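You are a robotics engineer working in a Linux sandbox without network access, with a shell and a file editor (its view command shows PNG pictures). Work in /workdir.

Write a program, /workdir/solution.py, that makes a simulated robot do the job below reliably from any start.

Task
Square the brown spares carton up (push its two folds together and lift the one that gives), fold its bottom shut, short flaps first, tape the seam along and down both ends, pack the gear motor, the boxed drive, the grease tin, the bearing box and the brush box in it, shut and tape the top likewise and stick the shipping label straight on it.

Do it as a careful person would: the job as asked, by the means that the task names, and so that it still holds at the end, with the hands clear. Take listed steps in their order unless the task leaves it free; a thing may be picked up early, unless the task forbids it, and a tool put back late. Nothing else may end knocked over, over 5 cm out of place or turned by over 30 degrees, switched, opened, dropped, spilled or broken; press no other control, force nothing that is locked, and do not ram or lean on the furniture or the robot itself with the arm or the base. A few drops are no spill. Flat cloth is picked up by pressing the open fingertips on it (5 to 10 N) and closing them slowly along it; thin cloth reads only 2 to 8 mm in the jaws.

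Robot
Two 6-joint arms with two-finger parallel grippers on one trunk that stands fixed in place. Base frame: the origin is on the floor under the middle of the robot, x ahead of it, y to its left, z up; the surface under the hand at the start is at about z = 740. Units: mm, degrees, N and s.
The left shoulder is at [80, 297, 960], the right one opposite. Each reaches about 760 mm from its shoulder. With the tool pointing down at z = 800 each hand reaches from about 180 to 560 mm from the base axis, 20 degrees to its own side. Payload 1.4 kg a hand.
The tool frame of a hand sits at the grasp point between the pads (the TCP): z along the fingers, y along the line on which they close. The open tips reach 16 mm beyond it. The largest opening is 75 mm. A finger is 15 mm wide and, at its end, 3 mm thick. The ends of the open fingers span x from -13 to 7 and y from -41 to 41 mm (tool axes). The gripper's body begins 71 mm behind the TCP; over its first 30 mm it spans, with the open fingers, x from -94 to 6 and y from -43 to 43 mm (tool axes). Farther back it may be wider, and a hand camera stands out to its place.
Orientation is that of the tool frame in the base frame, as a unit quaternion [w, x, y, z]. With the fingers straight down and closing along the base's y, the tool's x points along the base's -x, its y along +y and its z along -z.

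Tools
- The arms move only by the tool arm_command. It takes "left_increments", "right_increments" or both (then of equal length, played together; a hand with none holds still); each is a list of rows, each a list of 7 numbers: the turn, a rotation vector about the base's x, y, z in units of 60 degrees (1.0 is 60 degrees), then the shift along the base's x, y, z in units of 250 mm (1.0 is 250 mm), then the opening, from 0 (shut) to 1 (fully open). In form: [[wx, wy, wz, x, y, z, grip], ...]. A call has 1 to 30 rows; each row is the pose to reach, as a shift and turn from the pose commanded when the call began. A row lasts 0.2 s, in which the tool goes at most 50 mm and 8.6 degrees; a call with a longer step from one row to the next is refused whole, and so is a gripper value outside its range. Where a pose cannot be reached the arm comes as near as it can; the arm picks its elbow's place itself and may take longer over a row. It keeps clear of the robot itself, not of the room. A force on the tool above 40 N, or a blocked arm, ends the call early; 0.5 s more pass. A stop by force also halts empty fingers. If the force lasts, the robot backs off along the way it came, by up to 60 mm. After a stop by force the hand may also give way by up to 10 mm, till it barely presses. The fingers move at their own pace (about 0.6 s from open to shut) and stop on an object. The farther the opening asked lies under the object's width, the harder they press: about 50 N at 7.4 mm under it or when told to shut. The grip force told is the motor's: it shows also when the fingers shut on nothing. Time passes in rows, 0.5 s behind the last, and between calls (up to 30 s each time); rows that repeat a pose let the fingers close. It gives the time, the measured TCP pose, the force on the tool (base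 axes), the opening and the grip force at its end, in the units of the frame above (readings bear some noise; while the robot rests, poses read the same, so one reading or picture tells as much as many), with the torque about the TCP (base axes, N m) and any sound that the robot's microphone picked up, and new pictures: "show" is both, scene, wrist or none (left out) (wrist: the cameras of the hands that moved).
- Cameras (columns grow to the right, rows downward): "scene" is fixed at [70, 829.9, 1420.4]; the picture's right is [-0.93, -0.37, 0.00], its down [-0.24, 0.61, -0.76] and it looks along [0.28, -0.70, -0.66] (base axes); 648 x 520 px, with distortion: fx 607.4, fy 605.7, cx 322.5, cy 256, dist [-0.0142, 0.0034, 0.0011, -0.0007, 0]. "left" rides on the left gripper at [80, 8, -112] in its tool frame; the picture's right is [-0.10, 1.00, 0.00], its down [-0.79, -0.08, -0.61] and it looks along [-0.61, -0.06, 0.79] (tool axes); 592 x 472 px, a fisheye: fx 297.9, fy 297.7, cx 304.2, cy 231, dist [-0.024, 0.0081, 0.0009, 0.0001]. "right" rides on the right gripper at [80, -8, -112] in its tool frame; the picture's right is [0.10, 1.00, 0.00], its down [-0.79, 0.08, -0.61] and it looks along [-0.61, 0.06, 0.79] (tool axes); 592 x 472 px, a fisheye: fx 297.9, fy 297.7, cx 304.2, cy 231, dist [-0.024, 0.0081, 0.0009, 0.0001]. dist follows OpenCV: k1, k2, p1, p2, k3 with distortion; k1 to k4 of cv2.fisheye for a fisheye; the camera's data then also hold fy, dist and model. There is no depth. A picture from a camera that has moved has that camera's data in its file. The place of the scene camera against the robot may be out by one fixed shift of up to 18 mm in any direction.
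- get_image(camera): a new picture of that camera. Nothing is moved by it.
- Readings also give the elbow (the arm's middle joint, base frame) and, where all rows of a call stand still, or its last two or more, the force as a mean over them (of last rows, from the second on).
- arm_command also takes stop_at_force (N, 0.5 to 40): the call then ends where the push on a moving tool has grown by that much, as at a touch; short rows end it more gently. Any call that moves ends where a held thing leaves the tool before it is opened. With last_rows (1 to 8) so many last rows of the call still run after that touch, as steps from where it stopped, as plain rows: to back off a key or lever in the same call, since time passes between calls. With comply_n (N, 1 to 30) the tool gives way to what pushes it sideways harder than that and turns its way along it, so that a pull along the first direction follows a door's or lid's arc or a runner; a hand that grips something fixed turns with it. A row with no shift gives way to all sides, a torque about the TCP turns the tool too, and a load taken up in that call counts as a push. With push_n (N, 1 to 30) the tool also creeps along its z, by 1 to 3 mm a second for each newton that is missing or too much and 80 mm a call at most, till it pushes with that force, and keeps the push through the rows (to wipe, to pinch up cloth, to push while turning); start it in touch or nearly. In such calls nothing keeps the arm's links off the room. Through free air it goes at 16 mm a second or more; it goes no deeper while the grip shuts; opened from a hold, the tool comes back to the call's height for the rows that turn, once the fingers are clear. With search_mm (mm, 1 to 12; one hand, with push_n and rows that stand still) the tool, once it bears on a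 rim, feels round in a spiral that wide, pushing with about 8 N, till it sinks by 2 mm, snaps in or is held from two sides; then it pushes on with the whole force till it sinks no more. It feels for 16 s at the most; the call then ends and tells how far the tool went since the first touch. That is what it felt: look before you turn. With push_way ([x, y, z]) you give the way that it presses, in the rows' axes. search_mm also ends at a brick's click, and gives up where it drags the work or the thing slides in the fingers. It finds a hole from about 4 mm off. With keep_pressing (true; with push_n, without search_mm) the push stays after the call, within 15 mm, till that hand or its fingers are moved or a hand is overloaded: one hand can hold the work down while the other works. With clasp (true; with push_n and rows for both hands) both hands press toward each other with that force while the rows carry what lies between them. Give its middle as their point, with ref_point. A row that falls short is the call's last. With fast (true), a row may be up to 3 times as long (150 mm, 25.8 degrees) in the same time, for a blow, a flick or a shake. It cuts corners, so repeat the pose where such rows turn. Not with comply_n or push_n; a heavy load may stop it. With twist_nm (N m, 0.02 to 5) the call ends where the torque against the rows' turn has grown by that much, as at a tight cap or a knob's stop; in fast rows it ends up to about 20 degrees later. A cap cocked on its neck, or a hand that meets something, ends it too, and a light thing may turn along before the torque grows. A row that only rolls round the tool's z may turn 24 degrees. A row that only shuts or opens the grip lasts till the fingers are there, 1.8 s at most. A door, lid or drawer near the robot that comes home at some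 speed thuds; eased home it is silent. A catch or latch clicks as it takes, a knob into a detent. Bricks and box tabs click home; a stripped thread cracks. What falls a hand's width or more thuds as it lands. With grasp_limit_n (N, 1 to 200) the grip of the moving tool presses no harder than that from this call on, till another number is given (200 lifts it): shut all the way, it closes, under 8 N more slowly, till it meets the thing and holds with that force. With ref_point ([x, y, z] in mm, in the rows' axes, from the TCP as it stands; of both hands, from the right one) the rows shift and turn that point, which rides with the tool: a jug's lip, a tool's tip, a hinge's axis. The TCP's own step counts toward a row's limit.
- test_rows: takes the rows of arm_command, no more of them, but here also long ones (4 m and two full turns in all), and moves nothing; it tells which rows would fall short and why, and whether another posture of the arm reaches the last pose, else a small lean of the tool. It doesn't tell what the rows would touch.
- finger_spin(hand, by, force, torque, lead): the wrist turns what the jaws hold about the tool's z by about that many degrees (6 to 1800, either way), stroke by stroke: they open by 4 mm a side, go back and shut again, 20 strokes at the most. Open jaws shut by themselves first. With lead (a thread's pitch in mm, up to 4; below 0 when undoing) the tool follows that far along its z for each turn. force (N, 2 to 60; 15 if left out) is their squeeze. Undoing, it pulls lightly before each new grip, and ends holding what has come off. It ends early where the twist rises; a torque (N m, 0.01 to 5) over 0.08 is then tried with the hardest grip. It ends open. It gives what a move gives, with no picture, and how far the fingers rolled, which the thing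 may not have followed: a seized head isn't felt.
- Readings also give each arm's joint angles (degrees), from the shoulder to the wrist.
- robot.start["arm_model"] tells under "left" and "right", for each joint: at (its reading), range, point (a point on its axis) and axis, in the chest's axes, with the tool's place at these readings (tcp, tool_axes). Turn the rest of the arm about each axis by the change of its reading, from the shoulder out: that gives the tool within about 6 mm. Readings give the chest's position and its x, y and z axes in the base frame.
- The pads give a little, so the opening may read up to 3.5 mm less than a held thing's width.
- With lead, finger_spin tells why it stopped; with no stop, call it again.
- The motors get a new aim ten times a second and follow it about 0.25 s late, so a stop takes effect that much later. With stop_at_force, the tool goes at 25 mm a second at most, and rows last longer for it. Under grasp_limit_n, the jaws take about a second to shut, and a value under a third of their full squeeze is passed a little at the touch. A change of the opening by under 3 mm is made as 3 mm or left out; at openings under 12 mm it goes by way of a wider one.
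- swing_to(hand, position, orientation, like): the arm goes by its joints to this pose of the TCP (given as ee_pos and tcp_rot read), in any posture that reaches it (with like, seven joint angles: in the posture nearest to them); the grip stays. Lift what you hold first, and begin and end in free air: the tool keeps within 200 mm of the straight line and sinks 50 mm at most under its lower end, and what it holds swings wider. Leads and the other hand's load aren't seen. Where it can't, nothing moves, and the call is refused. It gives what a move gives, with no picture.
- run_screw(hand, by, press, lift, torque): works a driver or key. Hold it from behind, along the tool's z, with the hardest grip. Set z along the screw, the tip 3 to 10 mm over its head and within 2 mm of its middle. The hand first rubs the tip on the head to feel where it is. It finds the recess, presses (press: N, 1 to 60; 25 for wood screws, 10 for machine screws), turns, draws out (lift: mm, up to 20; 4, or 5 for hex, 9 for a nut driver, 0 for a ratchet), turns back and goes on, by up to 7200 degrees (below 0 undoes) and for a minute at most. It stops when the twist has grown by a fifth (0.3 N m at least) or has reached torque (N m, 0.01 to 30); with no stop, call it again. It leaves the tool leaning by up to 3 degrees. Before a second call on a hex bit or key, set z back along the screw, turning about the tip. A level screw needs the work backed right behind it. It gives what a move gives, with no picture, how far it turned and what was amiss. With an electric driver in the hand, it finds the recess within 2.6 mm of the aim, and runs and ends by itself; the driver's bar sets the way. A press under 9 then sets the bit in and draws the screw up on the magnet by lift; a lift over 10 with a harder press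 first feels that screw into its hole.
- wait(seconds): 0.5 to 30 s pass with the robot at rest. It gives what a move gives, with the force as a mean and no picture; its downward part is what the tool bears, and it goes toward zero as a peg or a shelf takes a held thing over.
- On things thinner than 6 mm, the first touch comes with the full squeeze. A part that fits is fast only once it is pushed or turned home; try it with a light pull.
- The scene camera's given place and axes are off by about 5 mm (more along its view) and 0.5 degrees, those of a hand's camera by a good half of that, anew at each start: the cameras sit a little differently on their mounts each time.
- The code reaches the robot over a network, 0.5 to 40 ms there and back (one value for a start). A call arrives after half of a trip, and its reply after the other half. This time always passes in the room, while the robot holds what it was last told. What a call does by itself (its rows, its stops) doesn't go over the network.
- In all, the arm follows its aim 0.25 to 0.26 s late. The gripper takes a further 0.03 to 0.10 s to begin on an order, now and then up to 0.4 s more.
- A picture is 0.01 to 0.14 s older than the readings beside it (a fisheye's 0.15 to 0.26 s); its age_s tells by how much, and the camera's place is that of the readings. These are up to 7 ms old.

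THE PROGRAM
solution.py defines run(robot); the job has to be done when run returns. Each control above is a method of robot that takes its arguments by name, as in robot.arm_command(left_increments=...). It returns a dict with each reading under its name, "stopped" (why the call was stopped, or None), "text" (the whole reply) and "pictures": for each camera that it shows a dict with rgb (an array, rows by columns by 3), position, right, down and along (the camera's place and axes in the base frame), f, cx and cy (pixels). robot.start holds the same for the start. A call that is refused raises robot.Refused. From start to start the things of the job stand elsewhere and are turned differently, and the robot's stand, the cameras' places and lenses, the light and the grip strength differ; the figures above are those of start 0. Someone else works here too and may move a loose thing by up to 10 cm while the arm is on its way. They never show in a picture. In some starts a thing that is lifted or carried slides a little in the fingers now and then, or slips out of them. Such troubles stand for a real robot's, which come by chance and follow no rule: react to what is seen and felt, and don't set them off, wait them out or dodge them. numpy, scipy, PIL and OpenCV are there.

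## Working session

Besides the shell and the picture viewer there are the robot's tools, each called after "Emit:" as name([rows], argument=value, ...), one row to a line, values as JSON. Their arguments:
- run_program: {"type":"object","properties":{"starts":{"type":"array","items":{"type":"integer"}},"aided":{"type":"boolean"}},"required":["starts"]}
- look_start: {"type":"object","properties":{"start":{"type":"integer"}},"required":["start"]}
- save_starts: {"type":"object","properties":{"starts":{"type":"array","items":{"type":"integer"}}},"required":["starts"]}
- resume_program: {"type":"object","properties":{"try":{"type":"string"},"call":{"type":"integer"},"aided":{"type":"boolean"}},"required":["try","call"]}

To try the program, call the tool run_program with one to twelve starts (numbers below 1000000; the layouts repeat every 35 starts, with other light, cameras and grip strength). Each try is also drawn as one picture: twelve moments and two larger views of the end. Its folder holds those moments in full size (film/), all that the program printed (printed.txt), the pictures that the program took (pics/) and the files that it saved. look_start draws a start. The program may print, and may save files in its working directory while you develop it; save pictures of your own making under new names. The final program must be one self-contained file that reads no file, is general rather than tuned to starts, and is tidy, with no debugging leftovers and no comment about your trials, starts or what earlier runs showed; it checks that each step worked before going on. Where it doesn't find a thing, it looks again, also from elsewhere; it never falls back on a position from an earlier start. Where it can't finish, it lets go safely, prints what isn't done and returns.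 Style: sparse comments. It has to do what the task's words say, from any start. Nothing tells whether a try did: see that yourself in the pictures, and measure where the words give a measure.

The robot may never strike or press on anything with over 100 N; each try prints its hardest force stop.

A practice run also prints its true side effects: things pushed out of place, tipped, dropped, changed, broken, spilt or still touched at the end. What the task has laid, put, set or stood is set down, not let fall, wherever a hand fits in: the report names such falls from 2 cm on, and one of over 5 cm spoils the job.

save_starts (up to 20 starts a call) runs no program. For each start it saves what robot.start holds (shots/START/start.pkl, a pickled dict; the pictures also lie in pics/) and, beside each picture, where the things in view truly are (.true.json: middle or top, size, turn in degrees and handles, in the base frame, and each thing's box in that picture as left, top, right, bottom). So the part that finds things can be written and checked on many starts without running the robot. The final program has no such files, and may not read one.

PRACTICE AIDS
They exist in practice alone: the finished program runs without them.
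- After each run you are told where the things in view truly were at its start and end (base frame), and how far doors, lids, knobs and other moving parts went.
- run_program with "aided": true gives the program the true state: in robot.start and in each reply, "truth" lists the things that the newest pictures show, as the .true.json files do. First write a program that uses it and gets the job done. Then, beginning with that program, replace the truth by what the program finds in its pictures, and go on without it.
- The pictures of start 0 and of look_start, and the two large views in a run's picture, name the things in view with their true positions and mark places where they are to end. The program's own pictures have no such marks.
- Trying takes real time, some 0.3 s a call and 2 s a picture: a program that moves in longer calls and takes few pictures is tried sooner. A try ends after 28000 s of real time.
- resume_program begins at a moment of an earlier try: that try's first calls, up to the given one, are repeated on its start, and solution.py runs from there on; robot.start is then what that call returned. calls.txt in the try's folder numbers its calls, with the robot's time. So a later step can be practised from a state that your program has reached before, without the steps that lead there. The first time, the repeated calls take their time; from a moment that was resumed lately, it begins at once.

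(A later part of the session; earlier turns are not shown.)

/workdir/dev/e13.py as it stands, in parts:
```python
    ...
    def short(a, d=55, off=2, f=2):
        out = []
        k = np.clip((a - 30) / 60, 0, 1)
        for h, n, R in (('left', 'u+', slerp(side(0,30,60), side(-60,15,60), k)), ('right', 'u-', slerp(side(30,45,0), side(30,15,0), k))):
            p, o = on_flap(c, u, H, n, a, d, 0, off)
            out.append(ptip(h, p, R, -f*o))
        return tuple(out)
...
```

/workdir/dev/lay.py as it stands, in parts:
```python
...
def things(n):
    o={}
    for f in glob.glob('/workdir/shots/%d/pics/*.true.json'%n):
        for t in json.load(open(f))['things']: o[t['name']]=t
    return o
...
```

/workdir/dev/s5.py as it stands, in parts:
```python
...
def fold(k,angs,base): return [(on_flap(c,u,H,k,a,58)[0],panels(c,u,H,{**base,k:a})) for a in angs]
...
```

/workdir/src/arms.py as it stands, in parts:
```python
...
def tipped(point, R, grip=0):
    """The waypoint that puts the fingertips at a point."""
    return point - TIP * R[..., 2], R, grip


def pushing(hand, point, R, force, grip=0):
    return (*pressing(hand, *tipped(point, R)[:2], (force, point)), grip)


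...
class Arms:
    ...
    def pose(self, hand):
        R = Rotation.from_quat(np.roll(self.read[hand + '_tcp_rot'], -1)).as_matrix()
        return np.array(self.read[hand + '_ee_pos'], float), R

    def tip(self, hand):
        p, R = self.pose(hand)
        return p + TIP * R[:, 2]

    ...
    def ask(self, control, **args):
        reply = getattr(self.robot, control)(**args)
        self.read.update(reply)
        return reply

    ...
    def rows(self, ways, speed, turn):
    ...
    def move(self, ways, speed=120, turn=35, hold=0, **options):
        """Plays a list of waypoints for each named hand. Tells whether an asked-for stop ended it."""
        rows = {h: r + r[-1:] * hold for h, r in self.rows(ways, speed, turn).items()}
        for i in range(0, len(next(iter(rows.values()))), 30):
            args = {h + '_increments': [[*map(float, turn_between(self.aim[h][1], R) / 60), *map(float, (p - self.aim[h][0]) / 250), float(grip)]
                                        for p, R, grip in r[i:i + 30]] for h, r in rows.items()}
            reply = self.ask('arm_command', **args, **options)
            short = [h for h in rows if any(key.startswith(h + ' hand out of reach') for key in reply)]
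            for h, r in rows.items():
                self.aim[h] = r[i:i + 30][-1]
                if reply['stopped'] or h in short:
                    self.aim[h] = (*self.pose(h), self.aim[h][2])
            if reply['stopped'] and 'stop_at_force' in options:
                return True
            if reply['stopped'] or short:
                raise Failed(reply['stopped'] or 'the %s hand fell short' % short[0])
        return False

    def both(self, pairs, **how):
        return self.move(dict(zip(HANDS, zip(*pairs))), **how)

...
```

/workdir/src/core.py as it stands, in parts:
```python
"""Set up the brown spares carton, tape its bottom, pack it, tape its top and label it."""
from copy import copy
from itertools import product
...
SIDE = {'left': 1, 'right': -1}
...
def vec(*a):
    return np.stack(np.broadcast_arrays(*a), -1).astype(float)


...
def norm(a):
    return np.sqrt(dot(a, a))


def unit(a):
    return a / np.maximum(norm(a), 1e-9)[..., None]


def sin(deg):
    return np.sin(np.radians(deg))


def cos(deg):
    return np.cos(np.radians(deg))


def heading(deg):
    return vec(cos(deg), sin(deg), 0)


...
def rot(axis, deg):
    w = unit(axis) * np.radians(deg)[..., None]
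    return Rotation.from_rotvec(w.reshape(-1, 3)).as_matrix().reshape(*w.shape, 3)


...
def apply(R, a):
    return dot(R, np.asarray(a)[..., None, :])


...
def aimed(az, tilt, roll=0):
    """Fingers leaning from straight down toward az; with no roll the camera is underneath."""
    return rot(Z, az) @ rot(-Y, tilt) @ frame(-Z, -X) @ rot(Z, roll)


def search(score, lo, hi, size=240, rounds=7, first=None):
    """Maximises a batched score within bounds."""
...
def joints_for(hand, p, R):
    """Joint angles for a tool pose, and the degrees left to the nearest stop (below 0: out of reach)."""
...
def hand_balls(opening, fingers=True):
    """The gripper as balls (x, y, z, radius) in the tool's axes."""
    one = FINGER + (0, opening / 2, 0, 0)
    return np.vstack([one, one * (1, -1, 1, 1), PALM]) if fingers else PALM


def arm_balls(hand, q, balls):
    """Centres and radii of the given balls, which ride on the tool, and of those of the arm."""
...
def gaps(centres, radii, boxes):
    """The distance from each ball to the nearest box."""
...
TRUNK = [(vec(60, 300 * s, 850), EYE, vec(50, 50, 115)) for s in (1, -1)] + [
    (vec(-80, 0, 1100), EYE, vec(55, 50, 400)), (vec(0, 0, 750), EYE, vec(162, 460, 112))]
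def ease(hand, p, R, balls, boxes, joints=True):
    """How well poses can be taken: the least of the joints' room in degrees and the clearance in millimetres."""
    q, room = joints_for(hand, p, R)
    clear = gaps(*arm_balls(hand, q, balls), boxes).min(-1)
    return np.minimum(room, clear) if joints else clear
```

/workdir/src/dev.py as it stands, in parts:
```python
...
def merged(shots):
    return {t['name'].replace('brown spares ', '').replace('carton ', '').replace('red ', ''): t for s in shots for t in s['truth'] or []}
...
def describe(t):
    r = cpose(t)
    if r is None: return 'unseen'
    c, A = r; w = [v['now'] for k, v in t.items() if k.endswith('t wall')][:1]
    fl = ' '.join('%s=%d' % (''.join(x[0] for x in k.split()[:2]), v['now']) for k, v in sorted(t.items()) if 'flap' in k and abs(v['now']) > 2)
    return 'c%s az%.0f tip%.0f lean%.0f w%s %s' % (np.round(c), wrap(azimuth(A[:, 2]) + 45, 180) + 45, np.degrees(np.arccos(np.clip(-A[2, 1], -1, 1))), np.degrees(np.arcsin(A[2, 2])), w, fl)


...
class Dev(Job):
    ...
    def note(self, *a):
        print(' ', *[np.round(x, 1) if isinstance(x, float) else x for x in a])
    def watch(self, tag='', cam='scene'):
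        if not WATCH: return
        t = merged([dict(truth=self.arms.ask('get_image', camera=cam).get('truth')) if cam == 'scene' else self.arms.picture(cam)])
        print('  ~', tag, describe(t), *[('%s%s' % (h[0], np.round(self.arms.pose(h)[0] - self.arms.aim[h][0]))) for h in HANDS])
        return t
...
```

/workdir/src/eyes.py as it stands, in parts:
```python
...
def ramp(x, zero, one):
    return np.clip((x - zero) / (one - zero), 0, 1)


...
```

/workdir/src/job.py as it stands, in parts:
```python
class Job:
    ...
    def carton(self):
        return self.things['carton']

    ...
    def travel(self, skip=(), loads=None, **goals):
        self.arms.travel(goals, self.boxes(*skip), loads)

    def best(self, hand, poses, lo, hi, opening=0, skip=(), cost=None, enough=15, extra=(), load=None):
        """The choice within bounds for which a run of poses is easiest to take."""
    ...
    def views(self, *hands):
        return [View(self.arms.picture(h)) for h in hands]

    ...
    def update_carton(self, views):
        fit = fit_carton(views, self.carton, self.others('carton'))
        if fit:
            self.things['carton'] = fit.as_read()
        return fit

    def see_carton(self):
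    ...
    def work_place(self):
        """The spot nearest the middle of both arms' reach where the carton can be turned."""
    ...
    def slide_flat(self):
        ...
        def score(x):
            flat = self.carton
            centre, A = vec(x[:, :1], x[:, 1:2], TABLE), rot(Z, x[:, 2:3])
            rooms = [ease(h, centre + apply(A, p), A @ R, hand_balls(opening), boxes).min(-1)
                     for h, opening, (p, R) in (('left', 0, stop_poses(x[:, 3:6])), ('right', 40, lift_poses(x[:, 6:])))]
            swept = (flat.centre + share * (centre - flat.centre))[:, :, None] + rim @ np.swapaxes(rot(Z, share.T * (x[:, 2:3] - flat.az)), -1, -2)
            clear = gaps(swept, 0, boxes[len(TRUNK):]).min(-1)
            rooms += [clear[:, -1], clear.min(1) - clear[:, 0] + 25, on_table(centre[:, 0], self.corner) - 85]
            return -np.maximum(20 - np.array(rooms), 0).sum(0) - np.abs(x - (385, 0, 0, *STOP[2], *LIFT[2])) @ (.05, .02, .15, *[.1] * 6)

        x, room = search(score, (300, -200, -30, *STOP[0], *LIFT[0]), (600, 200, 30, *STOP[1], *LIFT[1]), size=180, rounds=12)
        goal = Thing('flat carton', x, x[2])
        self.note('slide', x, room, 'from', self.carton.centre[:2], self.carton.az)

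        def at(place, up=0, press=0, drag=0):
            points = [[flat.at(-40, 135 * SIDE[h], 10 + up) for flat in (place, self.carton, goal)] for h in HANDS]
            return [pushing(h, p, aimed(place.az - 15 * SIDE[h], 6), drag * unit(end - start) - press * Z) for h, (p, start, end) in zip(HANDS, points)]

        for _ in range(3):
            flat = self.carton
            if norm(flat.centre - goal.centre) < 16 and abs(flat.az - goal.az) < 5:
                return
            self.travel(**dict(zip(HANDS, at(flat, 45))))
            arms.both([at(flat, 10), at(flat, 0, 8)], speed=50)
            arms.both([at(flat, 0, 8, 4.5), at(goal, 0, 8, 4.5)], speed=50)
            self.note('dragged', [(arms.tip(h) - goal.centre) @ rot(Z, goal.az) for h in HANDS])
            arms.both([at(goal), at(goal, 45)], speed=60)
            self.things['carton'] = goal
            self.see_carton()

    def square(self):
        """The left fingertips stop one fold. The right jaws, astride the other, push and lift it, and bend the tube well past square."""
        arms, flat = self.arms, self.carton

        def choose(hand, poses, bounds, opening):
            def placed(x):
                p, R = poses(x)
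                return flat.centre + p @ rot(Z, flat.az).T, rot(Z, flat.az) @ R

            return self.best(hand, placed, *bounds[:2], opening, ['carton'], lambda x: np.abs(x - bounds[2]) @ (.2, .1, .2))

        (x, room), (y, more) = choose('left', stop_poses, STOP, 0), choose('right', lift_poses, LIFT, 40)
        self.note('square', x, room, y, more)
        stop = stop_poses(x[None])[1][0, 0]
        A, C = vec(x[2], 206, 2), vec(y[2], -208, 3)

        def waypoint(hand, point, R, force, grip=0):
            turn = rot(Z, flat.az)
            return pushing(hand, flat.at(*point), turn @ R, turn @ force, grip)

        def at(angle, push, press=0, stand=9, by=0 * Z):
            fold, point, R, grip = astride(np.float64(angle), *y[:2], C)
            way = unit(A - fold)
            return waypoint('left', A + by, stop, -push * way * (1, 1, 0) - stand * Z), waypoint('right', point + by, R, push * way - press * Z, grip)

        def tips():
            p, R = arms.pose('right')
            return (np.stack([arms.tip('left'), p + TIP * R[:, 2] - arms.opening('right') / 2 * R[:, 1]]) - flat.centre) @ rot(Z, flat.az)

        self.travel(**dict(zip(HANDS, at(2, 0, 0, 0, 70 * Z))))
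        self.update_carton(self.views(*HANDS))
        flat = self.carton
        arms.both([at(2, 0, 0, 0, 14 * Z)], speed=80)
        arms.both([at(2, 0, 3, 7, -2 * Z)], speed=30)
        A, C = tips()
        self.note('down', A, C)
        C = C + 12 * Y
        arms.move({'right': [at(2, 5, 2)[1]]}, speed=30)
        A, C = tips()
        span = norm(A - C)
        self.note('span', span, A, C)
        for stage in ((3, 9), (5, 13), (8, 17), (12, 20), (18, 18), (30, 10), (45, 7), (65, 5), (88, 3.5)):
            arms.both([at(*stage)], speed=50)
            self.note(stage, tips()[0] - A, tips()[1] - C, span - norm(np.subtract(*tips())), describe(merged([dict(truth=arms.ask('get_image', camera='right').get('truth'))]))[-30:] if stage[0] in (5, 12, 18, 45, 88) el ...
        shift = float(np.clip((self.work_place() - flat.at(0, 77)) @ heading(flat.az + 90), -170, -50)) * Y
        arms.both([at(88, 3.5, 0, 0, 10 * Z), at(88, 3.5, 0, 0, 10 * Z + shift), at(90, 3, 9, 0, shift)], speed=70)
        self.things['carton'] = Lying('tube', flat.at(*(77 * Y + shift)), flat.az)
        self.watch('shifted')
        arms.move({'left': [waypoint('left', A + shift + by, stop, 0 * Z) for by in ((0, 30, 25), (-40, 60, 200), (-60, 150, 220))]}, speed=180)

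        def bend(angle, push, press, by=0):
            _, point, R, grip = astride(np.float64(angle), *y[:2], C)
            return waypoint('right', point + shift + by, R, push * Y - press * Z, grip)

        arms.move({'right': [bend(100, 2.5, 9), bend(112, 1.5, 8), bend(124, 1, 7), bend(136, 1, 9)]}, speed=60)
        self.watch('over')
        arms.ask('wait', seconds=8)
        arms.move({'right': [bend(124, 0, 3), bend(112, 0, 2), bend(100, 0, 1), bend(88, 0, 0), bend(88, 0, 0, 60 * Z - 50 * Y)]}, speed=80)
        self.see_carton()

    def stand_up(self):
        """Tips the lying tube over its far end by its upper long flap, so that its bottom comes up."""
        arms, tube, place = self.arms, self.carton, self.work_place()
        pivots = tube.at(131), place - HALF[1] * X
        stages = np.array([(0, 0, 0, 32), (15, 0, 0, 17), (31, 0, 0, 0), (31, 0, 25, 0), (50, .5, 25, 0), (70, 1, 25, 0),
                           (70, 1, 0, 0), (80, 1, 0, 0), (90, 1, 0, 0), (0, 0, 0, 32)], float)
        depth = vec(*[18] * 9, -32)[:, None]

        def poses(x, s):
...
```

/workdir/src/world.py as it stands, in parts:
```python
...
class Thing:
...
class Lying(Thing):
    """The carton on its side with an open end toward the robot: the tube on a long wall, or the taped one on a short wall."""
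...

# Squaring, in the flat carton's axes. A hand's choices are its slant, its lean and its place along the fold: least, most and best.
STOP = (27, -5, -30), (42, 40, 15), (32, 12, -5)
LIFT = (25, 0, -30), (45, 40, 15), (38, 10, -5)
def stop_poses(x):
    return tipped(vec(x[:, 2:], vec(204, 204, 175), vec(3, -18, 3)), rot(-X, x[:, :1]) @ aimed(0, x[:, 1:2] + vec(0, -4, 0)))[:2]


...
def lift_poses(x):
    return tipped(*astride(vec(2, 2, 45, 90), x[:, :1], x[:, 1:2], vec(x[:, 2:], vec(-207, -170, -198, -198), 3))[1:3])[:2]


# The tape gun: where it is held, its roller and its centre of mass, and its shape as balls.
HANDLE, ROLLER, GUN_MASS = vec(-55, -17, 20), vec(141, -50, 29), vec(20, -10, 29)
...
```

Emit:
run_program(starts=[0,2,13], aided=true)

```text
start 0: the program ran to its end; ended at 15 s after 11 calls; force stops 0; side effects: so carton back is still touched; so carton left bottom is still touched; so carton back bottom is still touched; picture: runs/097_start0/film.png
truly, at the start (base frame, mm): brown spares carton middle [306.0, 88.0, 742.0], turned -78.0 degrees; gear motor middle [311.0, -376.0, 760.0], turned 22.0 degrees; brown spares carton inside top [262.0, 80.0, 823.0], turned -78.0 degrees; boxed drive middle [294.0, 433.0, 756.0], turned -154.0 degrees; grease tin middle [425.0, -377.0, 760.0], turned 178.0 degrees; bearing box middle [464.0, 373.0, 754.0], turned 94.0 degrees; brush box middle [532.0, 153.0, 751.0], turned 51.0 degrees; shipping label middle [555.0, 337.0, 815.0], turned -98.0 degrees; brown spares carton left wall middle [299.0, 123.0, 748.0], turned to 2.0 degrees (shut 90.0, open 0.0); brown spares carton left top flap middle [384.0, 140.0, 748.0], turned to 0.0 degrees (shut 90.0, open 0.0); brown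 spares carton left bottom flap middle [213.0, 105.0, 748.0], turned to 0.0 degrees (shut 90.0, open 0.0); brown spares carton front top flap middle [395.0, 107.0, 742.0], turned to 0.0 degrees (shut 90.0, open 0.0); brown spares carton front bottom flap middle [216.0, 70.0, 742.0], turned to 0.0 degrees (shut 90.0, open 0.0); red tape gun middle [453.0, -222.0, 769.0], turned 10.0 degrees; label feeder middle [581.0, 334.0, 777.0], turned -98.0 degrees; brown spares carton right bottom flap middle [259.0, -120.0, 745.0], turned to -0.0 degrees (shut 90.0, open 0.0)
truly, at the end (base frame, mm): brown spares carton middle [306.0, 88.0, 744.0], turned -79.0 degrees; gear motor middle [311.0, -376.0, 760.0], turned 22.0 degrees; brown spares carton inside top [262.0, 78.0, 826.0], turned -79.0 degrees; boxed drive middle [294.0, 433.0, 756.0], turned -154.0 degrees; grease tin middle [425.0, -377.0, 760.0], turned 178.0 degrees; bearing box middle [464.0, 373.0, 754.0], turned 94.0 degrees; brush box middle [532.0, 153.0, 751.0], turned 51.0 degrees; shipping label middle [555.0, 337.0, 815.0], turned -98.0 degrees; brown spares carton left bottom flap middle [213.0, 105.0, 751.0], turned to 0.1 degrees (shut 90.0, open 0.0); brown spares carton left wall middle [299.0, 123.0, 751.0], turned to 2.0 degrees (shut 90.0, open 0.0); brown spares carton back bottom flap middle [248.0, -87.0, 750.0], turned to 0.3 degrees (shut 90.0, open 0.0); brown spares carton back wall middle [338.0, -68.0, 750.0], turned to 178.0 degrees (shut 90.0, open 0.0); brown spares carton front bottom flap middle [216.0, 70.0, 744.0], turned to 0.0 degrees (shut 90.0, open 0.0); brown spares carton left top flap middle [384.0, 140.0, 751.0], turned to 0.0 degrees (shut 90.0, open 0.0); brown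 spares carton front top flap middle [395.0, 107.0, 744.0], turned to 0.0 degrees (shut 90.0, open 0.0); brown spares carton back top flap middle [427.0, -50.0, 750.0], turned to 0.0 degrees (shut 90.0, open 0.0)
truly, parts that move: brown spares carton left wall turns from 90 (shut) to 0 (open) degrees: 2 at the start, 2 to 2 on the way, 2 at the end; brown spares carton left top flap turns from 90 (shut) to 0 (open) degrees: 0 at the start, 0 to 0 on the way, 0 at the end; brown spares carton left bottom flap turns from 90 (shut) to 0 (open) degrees: 0 at the start, 0 to 0.1 on the way, 0.1 at the end; brown spares carton front top flap turns from 90 (shut) to 0 (open) degrees: 0 at the start, 0 to 0 on the way, 0 at the end; brown spares carton front bottom flap turns from 90 (shut) to 0 (open) degrees: 0 at the start, 0 to 0 on the way, 0 at the end; brown spares carton right bottom flap turns from 90 (shut) to 0 (open) degrees: -0 at the start, -0 to -0 on the way, 0 at the end; brown spares carton back bottom flap turns from 90 (shut) to 0 (open) degrees: 0 at the start, 0 to 0.3 on the way, 0.3 at the end; brown spares carton right wall turns from 90 (shut) to 0 (open) degrees: 2 at the start, 2 to 2 on the way, 2 at the end
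[0] look round t=0
  corner [ 204. -640.] flat(-6,2,0) tape(-4,3,1) labe(-1,5,-1) boxe(-3,12,-1) bear(-3,8,1) brus(-3,5,-3) grea(-3,0,0) gear(-7,5,-4)
[1] slide the flat carton t=5
  slide [328.   93.6  -3.4  36.7  14.7   1.6  36.9   3.3 -10.5] -9.6 from [317.5  11.2] 11.9
   >> 15 left hand out of reach, approached as far as the arm can: ro  the arm would meet the robot's body; short by 5.0 mm and 0.0 degrees)
FAILED the left hand fell short ['slide_flat:987', 'both:303', 'move:299']

start 2: the program ran to its end; ended at 52 s after 39 calls; force stops 0; side effects: so carton right is still touched; picture: runs/097_start2/film.png
truly, at the start (base frame, mm): brown spares carton middle [523.0, 211.0, 742.0], turned -109.0 degrees; gear motor middle [473.0, -277.0, 760.0], turned 7.0 degrees; brown spares carton inside top [480.0, 226.0, 823.0], turned -109.0 degrees; boxed drive middle [522.0, 407.0, 756.0], turned 80.0 degrees; grease tin middle [566.0, -283.0, 760.0], turned 164.0 degrees; bearing box middle [577.0, 588.0, 754.0], turned 179.0 degrees; brush box middle [393.0, 453.0, 751.0], turned -47.0 degrees; shipping label middle [642.0, 466.0, 815.0], turned -107.0 degrees; red tape gun middle [604.0, -129.0, 769.0], turned 4.0 degrees
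truly, at the end (base frame, mm): brown spares carton middle [490.0, 148.0, 780.0], turned -108.0 degrees; gear motor middle [474.0, -284.0, 760.0], turned 4.0 degrees; brown spares carton inside top [456.0, 188.0, 857.0], turned -108.0 degrees; boxed drive middle [522.0, 407.0, 756.0], turned 80.0 degrees; grease tin middle [566.0, -283.0, 760.0], turned 164.0 degrees; bearing box middle [577.0, 588.0, 754.0], turned 179.0 degrees; brush box middle [393.0, 453.0, 751.0], turned -47.0 degrees; shipping label middle [642.0, 466.0, 815.0], turned -107.0 degrees; brown spares carton right wall middle [434.0, -26.0, 847.0], turned to 2.0 degrees (shut 90.0, open 0.0); brown spares carton back wall middle [445.0, 8.0, 842.0], turned to 178.0 degrees (shut 90.0, open 0.0); brown spares carton left wall middle [501.0, 182.0, 774.0], turned to 2.0 degrees (shut 90.0, open 0.0); brown spares carton right bottom flap middle [351.0, 1.0, 847.0], turned to -0.0 degrees (shut 90.0, open 0.0); brown spares carton left bottom flap middle [418.0, 209.0, 774.0], turned to 0.0 degrees (shut 90.0, open 0.0); brown spares carton back bottom flap middle [358.0, 36.0, 842.0], turned to 0.0 degrees (shut 90.0, open 0.0); brown spares carton front bottom flap middle [403.0, 177.0, 780.0], turned to 0.3 degrees (shut 90.0, open 0.0); brown spares carton left top flap middle [584.0, 155.0, 774.0], turned to 0.1 degrees (shut 90.0, open 0.0)
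truly, parts that move: brown spares carton left bottom flap turns from 90 (shut) to 0 (open) degrees: 0 at the start, 0 to 0.1 on the way, 0 at the end; brown spares carton front bottom flap turns from 90 (shut) to 0 (open) degrees: 0 at the start, 0 to 0.3 on the way, 0.3 at the end; brown spares carton back bottom flap turns from 90 (shut) to 0 (open) degrees: 0 at the start, 0 to 0 on the way, 0 at the end; brown spares carton right bottom flap turns from 90 (shut) to 0 (open) degrees: -0 at the start, -0 to -0 on the way, -0 at the end; brown spares carton left wall turns from 90 (shut) to 0 (open) degrees: 2 at the start, 2 to 2 on the way, 2 at the end; brown spares carton back wall turns from 90 (shut) to 0 (open) degrees: 178 at the start, 178 to 178 on the way, 178 at the end; brown spares carton right wall turns from 90 (shut) to 0 (open) degrees: 2 at the start, 2 to 2 on the way, 2 at the end; brown spares carton right top flap turns from 90 (shut) to 0 (open) degrees: -0 at the start, -0 to -0 on the way, -0 at the end
[0] look round t=0
  corner [ 356. -540.] flat(2,3,1) tape(2,6,1) labe(6,5,1) boxe(6,4,1) bear(6,5,-5) brus(3,3,-1) grea(7,4,0) gear(0,1,2)
[1] slide the flat carton t=6
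  slide [461.2  34.2 -16.   34.3  16.8  -6.2  43.9  26.8  -9.5] -29.5 from [498.5 137.7] -18.0
  dragged [array([-42.6, 131.5,   7.8]), array([ -42.6, -146.7,   12.1])]
    fit flat carton 0.95;  seen moved [-6.  2.] -1 flat(-5,9,1) sh0 [] | c[451.  28. 727.] az19 tip63 lean51 w[2.0] 
[2] square the carton t=24
  square [32.  12.  -5.1] 15.8 [38.  16.4 -5.1] 15.0
    fit flat carton 0.84;  seen moved [ 7. -6.] 2 flat(2,2,2) sh0 [] | c[451.  28. 727.] az19 tip63 lean51 w[2.0] 
  down [ -7.3 209.9   4.6] [  -5.8 -206.6   10.9]
  span 391.8 [ -7.6 209.9   4.5] [  -9.4 -181.8   13.7]
  (3, 9) [-2.  -3.1  1.1] [-1.1 12.8  5.9] 15.8 
  (5, 13) [-3.4 -4.1  1.3] [ 4.4 18.3 20. ] 21.4 .] az119 tip104 lean71 w[2.0] 
  (8, 17) [-4.1 -5.7  1.7] [ 6.  20.1 28.4] 24.1 
  (12, 20) [-4.8 -6.7  1.7] [ 8.1 22.6 40.2] 26.1 .] az113 tip104 lean73 w[2.0] 
  (18, 18) [-4.4 -5.9  1.3] [ 7.5 23.5 47.9] 25.1 .] az109 tip104 lean73 w[2.0] 
  (30, 10) [-2.3 -3.1  0.6] [ 6.8 26.1 63.5] 22.2 
  (45, 7) [-1.1 -1.5  0.5] [ 2.1 29.7 70.8] 22.6 2.] az98 tip103 lean76 w[2.0] 
  (65, 5) [-0.3  7.   0. ] [ 1.8 62.5 92.2] 40.7 
  (88, 3.5) [ 1.3 16.1 -0.2] [ -3.6 103.9  99. ] 69.1 05.] az66 tip76 lean76 w[2.0] 
  ~ shifted c[458.  32. 797.] az53 tip76 lean76 w[2.0]  l[26. 46. -4.] r[14. -7. 22.]
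   >> 52 stopped in row 4 (right hand): the held thing left the tool;  the commanded pose is now the measured one
FAILED stopped in row 4 (right hand): the held thing left the tool; the commanded pose is now the measured one ['square:1042', 'move:299']

start 13: the program ran to its end; ended at 34 s after 29 calls; force stops 0; side effects: so carton is still touched; so carton right is still touched; picture: runs/097_start13/film.png
truly, at the start (base frame, mm): brown spares carton middle [435.0, 30.0, 742.0], turned -90.0 degrees; gear motor middle [345.0, -478.0, 760.0], turned -80.0 degrees; brown spares carton inside top [390.0, 30.0, 823.0], turned -90.0 degrees; boxed drive middle [335.0, 216.0, 756.0], turned -87.0 degrees; grease tin middle [563.0, -484.0, 760.0], turned 57.0 degrees; bearing box middle [395.0, 381.0, 754.0], turned 145.0 degrees; brush box middle [440.0, 295.0, 751.0], turned 152.0 degrees; shipping label middle [555.0, 245.0, 815.0], turned -90.0 degrees; brown spares carton left bottom flap middle [348.0, 65.0, 748.0], turned to 0.0 degrees (shut 90.0, open 0.0); brown spares carton left wall middle [435.0, 65.0, 748.0], turned to 2.0 degrees (shut 90.0, open 0.0); brown spares carton front bottom flap middle [344.0, 30.0, 742.0], turned to 0.0 degrees (shut 90.0, open 0.0); red tape gun middle [459.0, -346.0, 769.0], turned 10.0 degrees; label feeder middle [581.0, 245.0, 777.0], turned -90.0 degrees; brown spares carton left top flap middle [522.0, 65.0, 748.0], turned to 0.0 degrees (shut 90.0, open 0.0); brown spares carton front top flap middle [526.0, 30.0, 742.0], turned to 0.0 degrees (shut 90.0, open 0.0); brown spares carton right bottom flap middle [348.0, -165.0, 745.0], turned to -0.0 degrees (shut 90.0, open 0.0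)
truly, at the end (base frame, mm): brown spares carton middle [374.0, 43.0, 776.0], turned -95.0 degrees; gear motor middle [345.0, -478.0, 760.0], turned -80.0 degrees; brown spares carton inside top [332.0, 71.0, 854.0], turned -95.0 degrees; boxed drive middle [324.0, 214.0, 756.0], turned -92.0 degrees; grease tin middle [563.0, -484.0, 760.0], turned 57.0 degrees; bearing box middle [395.0, 381.0, 754.0], turned 145.0 degrees; brush box middle [440.0, 295.0, 751.0], turned 152.0 degrees; shipping label middle [555.0, 245.0, 815.0], turned -90.0 degrees; brown spares carton right wall middle [359.0, -142.0, 837.0], turned to 2.0 degrees (shut 90.0, open 0.0); brown spares carton right bottom flap middle [271.0, -135.0, 837.0], turned to 0.0 degrees (shut 90.0, open 0.0); brown spares carton back wall middle [362.0, -107.0, 833.0], turned to 178.0 degrees (shut 90.0, open 0.0); brown spares carton back bottom flap middle [271.0, -99.0, 833.0], turned to 0.0 degrees (shut 90.0, open 0.0); brown spares carton left wall middle [377.0, 78.0, 772.0], turned to 2.0 degrees (shut 90.0, open 0.0); brown spares carton left bottom flap middle [290.0, 85.0, 772.0], turned to 0.2 degrees (shut 90.0, open 0.0); brown spares carton right top flap middle [446.0, -149.0, 837.0], turned to 0.0 degrees (shut 90.0, open 0.0); brown spares carton left top flap middle [464.0, 71.0, 772.0], turned to 0.0 degrees (shut 90.0, open 0.0)
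truly, parts that move: brown spares carton left bottom flap turns from 90 (shut) to 0 (open) degrees: 0 at the start, 0 to 0.3 on the way, 0.2 at the end; brown spares carton left wall turns from 90 (shut) to 0 (open) degrees: 2 at the start, 2 to 2 on the way, 2 at the end; brown spares carton front bottom flap turns from 90 (shut) to 0 (open) degrees: 0 at the start, 0 to 0.1 on the way, 0 at the end; brown spares carton left top flap turns from 90 (shut) to 0 (open) degrees: 0 at the start, 0 to 0 on the way, 0 at the end; brown spares carton front top flap turns from 90 (shut) to 0 (open) degrees: 0 at the start, 0 to 0 on the way, 0 at the end; brown spares carton right bottom flap turns from 90 (shut) to 0 (open) degrees: -0 at the start, -0 to -0 on the way, 0 at the end; brown spares carton back bottom flap turns from 90 (shut) to 0 (open) degrees: 0 at the start, 0 to 0 on the way, 0 at the end; brown spares carton right wall turns from 90 (shut) to 0 (open) degrees: 2 at the start, 2 to 2 on the way, 2 at the end
[0] look round t=0
  corner [ 256. -736.] flat(-3,4,0) tape(-1,4,1) labe(1,3,0) boxe(0,2,1) bear(-3,5,0) brus(-1,4,0) grea(-1,4,0) gear(-3,7,3)
[1] slide the flat carton t=5
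  slide [386.2 -34.9  -3.6  27.2  17.7  11.9  28.6  23.1 -28.5] -16.1 from [432.3 -47.1] 0.5
  dragged [array([-57.7, 139.4,   8.8]), array([ -55.9, -133.9,   11.9])]
    fit flat carton 0.85;  seen moved [-11.   5.] 0 flat(-3,7,0) sh0 [] | c[379. -42. 739.] az-21 tip100 lean54 w[2.0] 
[2] square the carton t=21
  square [32.  11.3 15. ] 10.3 [38.  27.6 -5. ] 15.0
    fit flat carton 0.84;  seen moved [-1. -5.] -1 flat(-4,2,-1) sh0 [] | c[377. -49. 728.] az-3 tip90 lean70 w[2.0] 
  down [  6.7 214.5  -5.6] [  -9.8 -206.4    1.5]
  span 398.4 [  6.6 214.4  -5.3] [ -14.9 -183.3    3. ]
  (3, 9) [-0.7 -3.1  0.6] [-5.2 18.6  7.7] 21.2 
  (5, 13) [-6.2 -9.4  0.6] [-7.2 28.2 18.3] 36.6 .] az128 tip104 lean71 w[2.0] 
  (8, 17) [ -7.4 -13.3   1. ] [-9.9 35.3 31.3] 46.3 
  (12, 20) [-10.8 -18.9   1. ] [-12.4  44.3  47.5] 58.6 .] az112 tip105 lean74 w[2.0] 
   >> 34 stopped in row 1 (right hand): the held thing left the tool;  the commanded pose is now the measured one
FAILED stopped in row 1 (right hand): the held thing left the tool; the commanded pose is now the measured one ['square:1036', 'both:303', 'move:299']
```

```bash
cd /workdir; cat dev/sh.py; ls runs/097_start13/pics runs/097_start2/pics | tr '\n' ' '
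```

```text
#!/usr/bin/env python3
# sh.py COLS SCALE RUN[:i:j] ... : hand pictures from the logs
import sys,glob,pickle,cv2,numpy as np
ims=[]
for a in sys.argv[3:]:
    r,*ij=a.split(':')
    for d in sorted(glob.glob('/workdir/runs/%s*'%r if '_' not in r else '/workdir/runs/'+r)):
        L=list(enumerate(pickle.load(open(d+'/log.pkl','rb'))['shots']))
        if len(ij)==1: L=[l for l in L if l[1]['tag']==ij[0]]
        elif ij: L=L[slice(*[int(x) if x else None for x in ij])]
        for k,s in L:
            im=cv2.resize(cv2.imdecode(s['rgb'],1)[::-1,::-1,::-1],None,fx=float(sys.argv[2]),fy=float(sys.argv[2]),interpolation=cv2.INTER_AREA if float(sys.argv[2])<1 else cv2.INTER_CUBIC)
            cv2.putText(im,'%s %d %s %s'%(d.split('/')[-1].replace('start',''),k,s['hand'][0],s['tag']),(4,14),0,.45,(0,255,255),1); ims.append(im)
c=int(sys.argv[1])
while len(ims)%c: ims.append(ims[0]*0)
cv2.imwrite('/tmp/m.png',np.vstack([np.hstack(ims[i:i+c]) for i in range(0,len(ims),c)]))
runs/097_start13/pics: 000_left.json 000_left.png 000_right.json 000_right.png 000_scene.json 000_scene.png 002_left.json 002_left.png 003_right.json 003_right.png 005_left.json 005_left.png 006_right.json 006_right.png 008_left.json 008_left.png 009_right.json 009_right.png 017_left.json 017_left.png 018_right.json 018_right.png 020_left.json 020_left.png 021_right.json 021_right.png 029_right.json 029_right.png 032_right.json 032_right.png  runs/097_start2/pics: 000_left.json 000_left.png 000_right.json 000_right.png 000_scene.json 000_scene.png 002_left.json 002_left.png 003_right.json 003_right.png 005_left.json 005_left.png 006_right.json 006_right.png 009_left.json 009_left.png 010_right.json 010_right.png 018_left.json 018_left.png 019_right.json 019_right.png 022_left.json 022_left.png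 023_right.json 023_right.png 030_right.json 030_right.png 034_right.json 034_right.png 036_right.json 036_right.png 039_right.json 039_right.png 043_right.json 043_right.png 046_scene.json 046_scene.png # Notes
```

View /workdir/runs/097_start13/film.png

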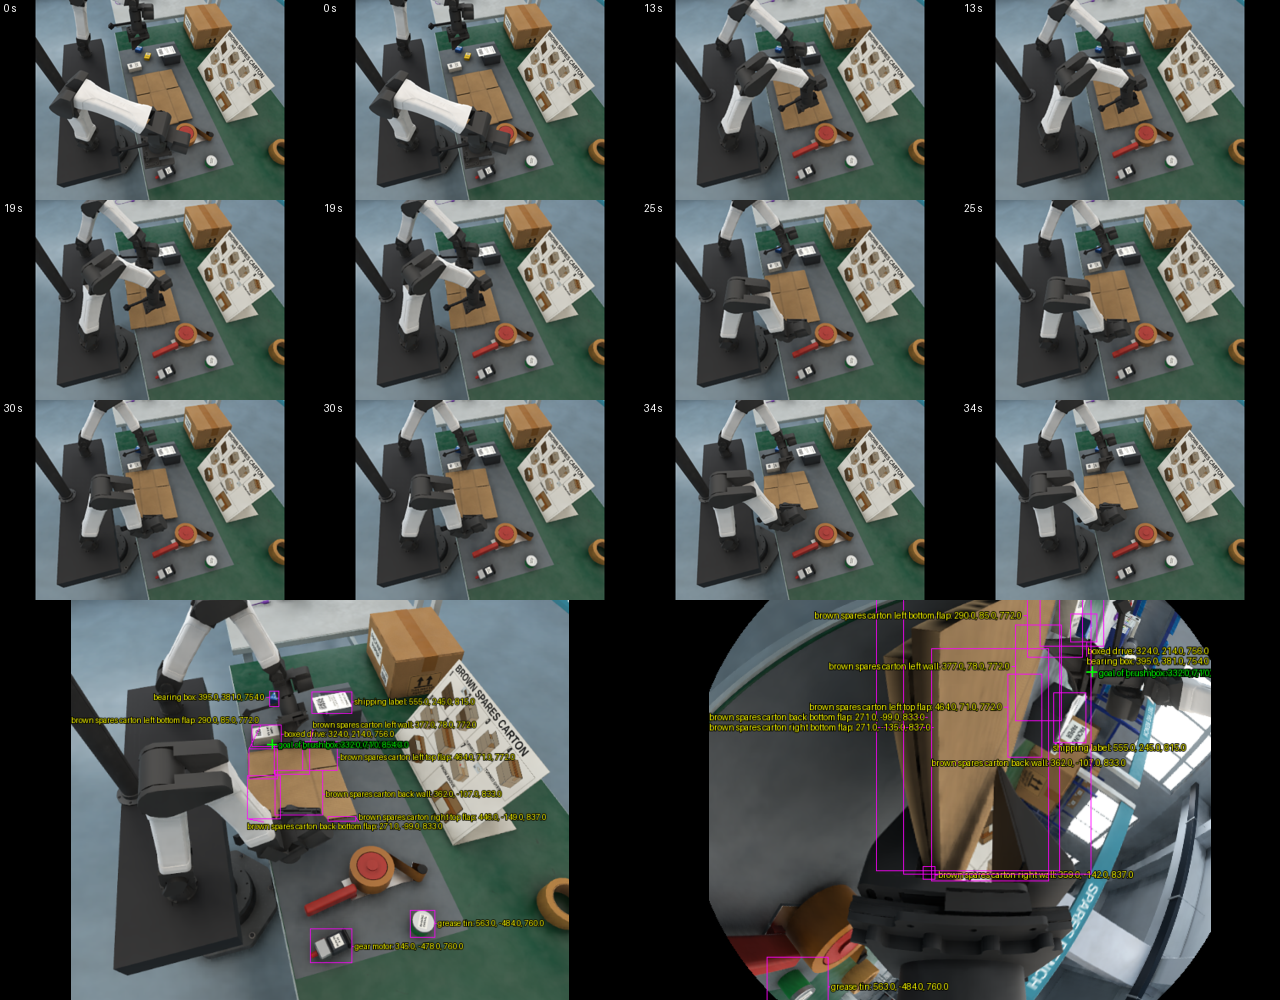

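```bash
cd /workdir; python3 - <<'E'
s=open('src/world.py').read()
a=s.index("# Squaring, in the flat"); b=s.index("# The tape gun: where")
s=s[:a]+'''# Squaring, in the flat carton's axes. A hand chooses its lean and its place along the fold: these are the least, the most and the best.
FOLD_CHOICE = (-5, -30), (40, 20), (8, -5)


def stopping(angle, lean, start):
    """The shut left fingertips and their axes, which give way to the rising wall."""
    return start + 0 * vec(angle), rot(-X, np.interp(angle, (12, 65), (12, 32))) @ aimed(0, lean)


def lifting(angle, lean, start):
    """The middle between the open right fingertips, and their axes. One pad is on the rising fold, the other tip over the top wall."""
    aside, depth = np.interp(angle, (74, 90, 112, 136), (0, 6, 13, 24)), np.interp(angle, (30, 88), (0, 5))
    R = rot(X, 16.0 + 0 * angle) @ aimed(0, lean)
    return start + vec(0, 162 * (cos(2) - cos(angle)) - aside, 162 * (sin(angle) - sin(2)) - depth) + 35 * R[..., 1], R


def fold_poses(hand, x):
    if hand == 'left':
        return tipped(*stopping(vec(2, 90, 90), x[:, :1], vec(x[:, 1:], vec(206, 204, 170), 3)))[:2]
    return tipped(*lifting(vec(2, 45, 90), x[:, :1], vec(x[:, 1:], vec(-212, -198, -198), 3)))[:2]


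'''+s[b:]
open('src/world.py','w').write(s)

s=open('src/job.py').read()
s=s.replace('''            rooms = [ease(h, centre + apply(A, p), A @ R, hand_balls(opening), boxes).min(-1)
                     for h, opening, (p, R) in (('left', 0, stop_poses(x[:, 3:6])), ('right', 40, lift_poses(x[:, 6:])))]''',
'''            rooms = [ease(h, centre + apply(A, p), A @ R, hand_balls(70 * k), boxes).min(-1)
                     for k, h in enumerate(HANDS) for p, R in [fold_poses(h, x[:, 3 + 2 * k:5 + 2 * k])]]''')
s=s.replace("np.abs(x - (385, 0, 0, *STOP[2], *LIFT[2])) @ (.05, .02, .15, *[.1] * 6)","np.abs(x - (385, 0, 0, *FOLD_CHOICE[2] * 2)) @ (.05, .02, .15, .2, .1, .2, .1)")
s=s.replace("(300, -200, -30, *STOP[0], *LIFT[0]), (600, 200, 30, *STOP[1], *LIFT[1])","(300, -200, -30, *FOLD_CHOICE[0] * 2), (600, 200, 30, *FOLD_CHOICE[1] * 2)")
s=s.replace('''            points = [[flat.at(-40, 135 * SIDE[h], 10 + up) for flat in (place, self.carton, goal)] for h in HANDS]''','''            points = [[flat.at(along, 135 * SIDE[h], 10 + up) for flat in (place, self.carton, goal)] for h in HANDS]''')
s=s.replace('''        goal = Thing('flat carton', x, x[2])
''','''        goal = Thing('flat carton', x, x[2])
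        along = np.clip(400 - (x[0] + self.carton.centre[0]) / 2, -40, 45)
''')
s=s.replace("drag * unit(end - start) - press * Z)","drag * unit(end - start) * ramp(norm(end - start), 0, 30) - press * Z)")
s=s.replace("arms.both([at(flat, 0, 8, 4.5), at(goal, 0, 8, 4.5)], speed=50)","arms.both([at(flat, 0, 8, 3), at(goal, 0, 8, 3)], speed=50)")
a=s.index("    def square(self):"); b=s.index("    def stand_up(")
s=s[:a]+'''    def square(self):
        """The left fingertips stop one fold. A right pad pushes and lifts the other, and bends the tube well past square."""
        arms, flat = self.arms, self.carton

        def choose(hand, opening):
            def poses(x):
                p, R = fold_poses(hand, x)
                return flat.centre + p @ rot(Z, flat.az).T, rot(Z, flat.az) @ R

            return self.best(hand, poses, *FOLD_CHOICE[:2], opening, ['carton'], lambda x: np.abs(x - FOLD_CHOICE[2]) @ (.2, .15))

        (x, room), (y, more) = choose('left', 0), choose('right', 70)
        self.note('square', x, room, y, more)
        A, C = vec(x[1], 206, 0), vec(y[1], -208, 0)

        def waypoint(hand, point, R, force):
            turn = rot(Z, flat.az)
            return pushing(hand, flat.at(*point), turn @ R, turn @ force, 70 / 75 * (hand == 'right'))

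        def at(angle, push, press=0, stand=10, by=0 * Z):
            way = vec(0, cos(.41 * angle), -sin(.41 * angle))
            return (waypoint('left', *stopping(angle, x[0], A + by), -push * way * Y - stand * Z),
                    waypoint('right', *lifting(angle, y[0], C + by), push * way - press * Z))

        def tips():
            return (np.stack([arms.tip('left'), arms.tip('right') - 35 * arms.pose('right')[1][:, 1]]) - flat.centre) @ rot(Z, flat.az)

        self.travel(**dict(zip(HANDS, at(2, 0, 0, 0, 70 * Z))))
        self.update_carton(self.views(*HANDS))
        flat = self.carton
        arms.both([at(2, 0, 0, 0, 20 * Z)], speed=80)
        arms.both([at(2, 0, 4, 8)], speed=30)
        A, C = tips()
        self.note('down', A, C)
        C = C + 14 * Y
        arms.move({'right': [at(2, 3, 2)[1]]}, speed=30)
        self.note('near', *tips())
        A, C = tips()
        arms.both([at(2, 6, 2)], speed=30)
        A, C = tips()
        span = norm(A - C)
        self.note('span', span, A, C)
        for stage in ((4, 12), (7, 17), (11, 20), (18, 17), (30, 10), (45, 7), (65, 5), (88, 3.5)):
            arms.both([at(*stage)], speed=50)
            self.note(stage, tips()[0] - A, tips()[1] - C, span - norm(np.subtract(*tips())), describe(merged([dict(truth=arms.ask('get_image', camera='right').get('truth'))]))[-30:] if stage[0] in (4, 7, 11, 45, 88) else '')
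        shift = float(np.clip((self.work_place() - flat.at(0, 77)) @ heading(flat.az + 90), -170, -50)) * Y
        arms.both([at(88, 3.5, 0, 0, 10 * Z), at(88, 3.5, 0, 0, 10 * Z + shift), at(90, 3, 9, 0, shift)], speed=70)
        self.things['carton'] = Lying('tube', flat.at(*(77 * Y + shift)), flat.az)
        self.watch('shifted')
        arms.move({'left': [at(90, 0, 0, 0, shift + by)[0] for by in ((0, 30, 25), (-40, 60, 200), (-60, 150, 220))]}, speed=180)
        arms.move({'right': [at(*stage, by=shift)[1] for stage in ((100, 2.5, 8), (112, 1.5, 7), (124, 1, 7), (136, 1, 8))]}, speed=60)
        self.watch('over')
        arms.ask('wait', seconds=8)
        arms.move({'right': [at(angle, 0, press, by=shift)[1] for angle, press in ((124, 3), (112, 2), (100, 1), (88, 0))]
                   + [at(88, 0, by=shift + vec(0, -25, 60))[1]]}, speed=80)
        self.see_carton()

'''+s[b:]
s=s.replace("start + 0 * vec(angle)","start")
open('src/job.py','w').write(s)
s=open('src/world.py').read()
s=s.replace("start + 0 * vec(angle)","start")
open('src/world.py','w').write(s)

s=open('src/arms.py').read()
s=s.replace('''            if reply['stopped'] and 'stop_at_force' in options:
                return True
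''','''            lost = re.search(r'row (\\d+) \\((\\w+) hand\\): the held thing left', reply['stopped'] or '')
            if lost and self.aim[lost[2]][2] > 0:  # open jaws hold nothing that could be lost
                return self.move({h: r[i + int(lost[1]) - 1:] for h, r in rows.items()}, speed * 1.1, turn * 1.1, **options)
''')
s=s.replace('''Plays a list of waypoints for each named hand. Tells whether an asked-for stop ended it.''','''Plays a list of waypoints for each named hand.''')
s=s.replace('''% short[0])
        return False
''','''% short[0])
''')
s=s.replace("speed * 1.1, turn * 1.1, **options","speed, turn, **options")
open('src/arms.py','w').write(s)
s=open('src/core.py').read()
s=s.replace("from copy import copy","import re\nfrom copy import copy")
open('src/core.py','w').write(s)
E
cd src; ./mk.py -l 3 -w; cd ..; python3 dev/dry.py 0 2 7 8 9 10 11 2>&1 | grep -E "==|slide \[|square \[|REACH|Error|FAIL|File"; python3 - <<'E'
exec(open('/workdir/dev/vt.py').read())
f=Thing('f',(317.5,11.2),11.9)
for pl in (f,Thing('f',(328,93.6),-3.4)):
  p,R,_=pushing('left',pl.at(-40,135,10),aimed(pl.az-15,6),-8*Z); q=joints_for('left',p,R)[0]; print(p,q,gaps(*arm_balls('left',q,hand_balls(0)),TRUNK).min())
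E
```

```text
== start 0
  slide [348.4 108.   -0.2   8.1  -1.2   8.2  -4.7] -4.5 from [322.6   9.7] 12.0
  square [ 8. -5.] 23.2 [ 8. -5.] 21.3
== start 2
  slide [455.1 103.4 -12.    8.5  -3.6  31.3  -8.1] -13.0 from [497.  135.4] -19.0
  square [ 8. -5.] 19.9 [21.6 -5. ] 15.0
  !! REACH ('square the carton', 'right') 1 [438. 145. 922.] [ 49.  62.  26.  66. 100.  61.]
== start 7
  slide [356.8 -37.   -2.5  11.5  -7.6  11.6  -5.1] -4.2 from [316.8 -62.9] -3.0
  square [ 8. -5.] 18.4 [ 8.3 -5.1] 15.0
== start 8
  slide [455.4 -22.4   9.3  10.3 -29.3  25.1  -7.9] -12.0 from [519.3 -19.6] 23.0
  square [  8.1 -25.2] 15.0 [19.9 -5. ] 15.0
== start 9
  slide [455.2  72.3   8.5  13.   -7.7  24.3 -26.4] -12.9 from [535. 100.] 0.0
  square [ 8.  -5.1] 16.1 [ 21.2 -14.6] 15.0
  !! REACH ('slide the flat carton', 'right') 0 [491. -37. 809.] [31. 75. 24. 76. 92. 16.]
== start 10
  slide [405.8  36.8   2.2  12.5 -20.3  25.4  -3.5] -8.2 from [485.  50.] 0.0
  square [ 8. -5.] 15.5 [19. -5.] 15.0
== start 11
  slide [385.8  30.1  -2.1   2.1   5.3  16.3  -7.1] -5.1 from [471.   41.1] 13.0
  square [ 8.  -0.2] 15.0 [14.2 -5. ] 15.0
[243.5 141.6 758.4] [ 37.7  21.3 136.6  18.7  94.   34.4] -10.4356689453125
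[287.5 233.2 758.8] [ 16.5  20.8 137.2  17.3  89.8  -1.9] 8.235044479370117
```

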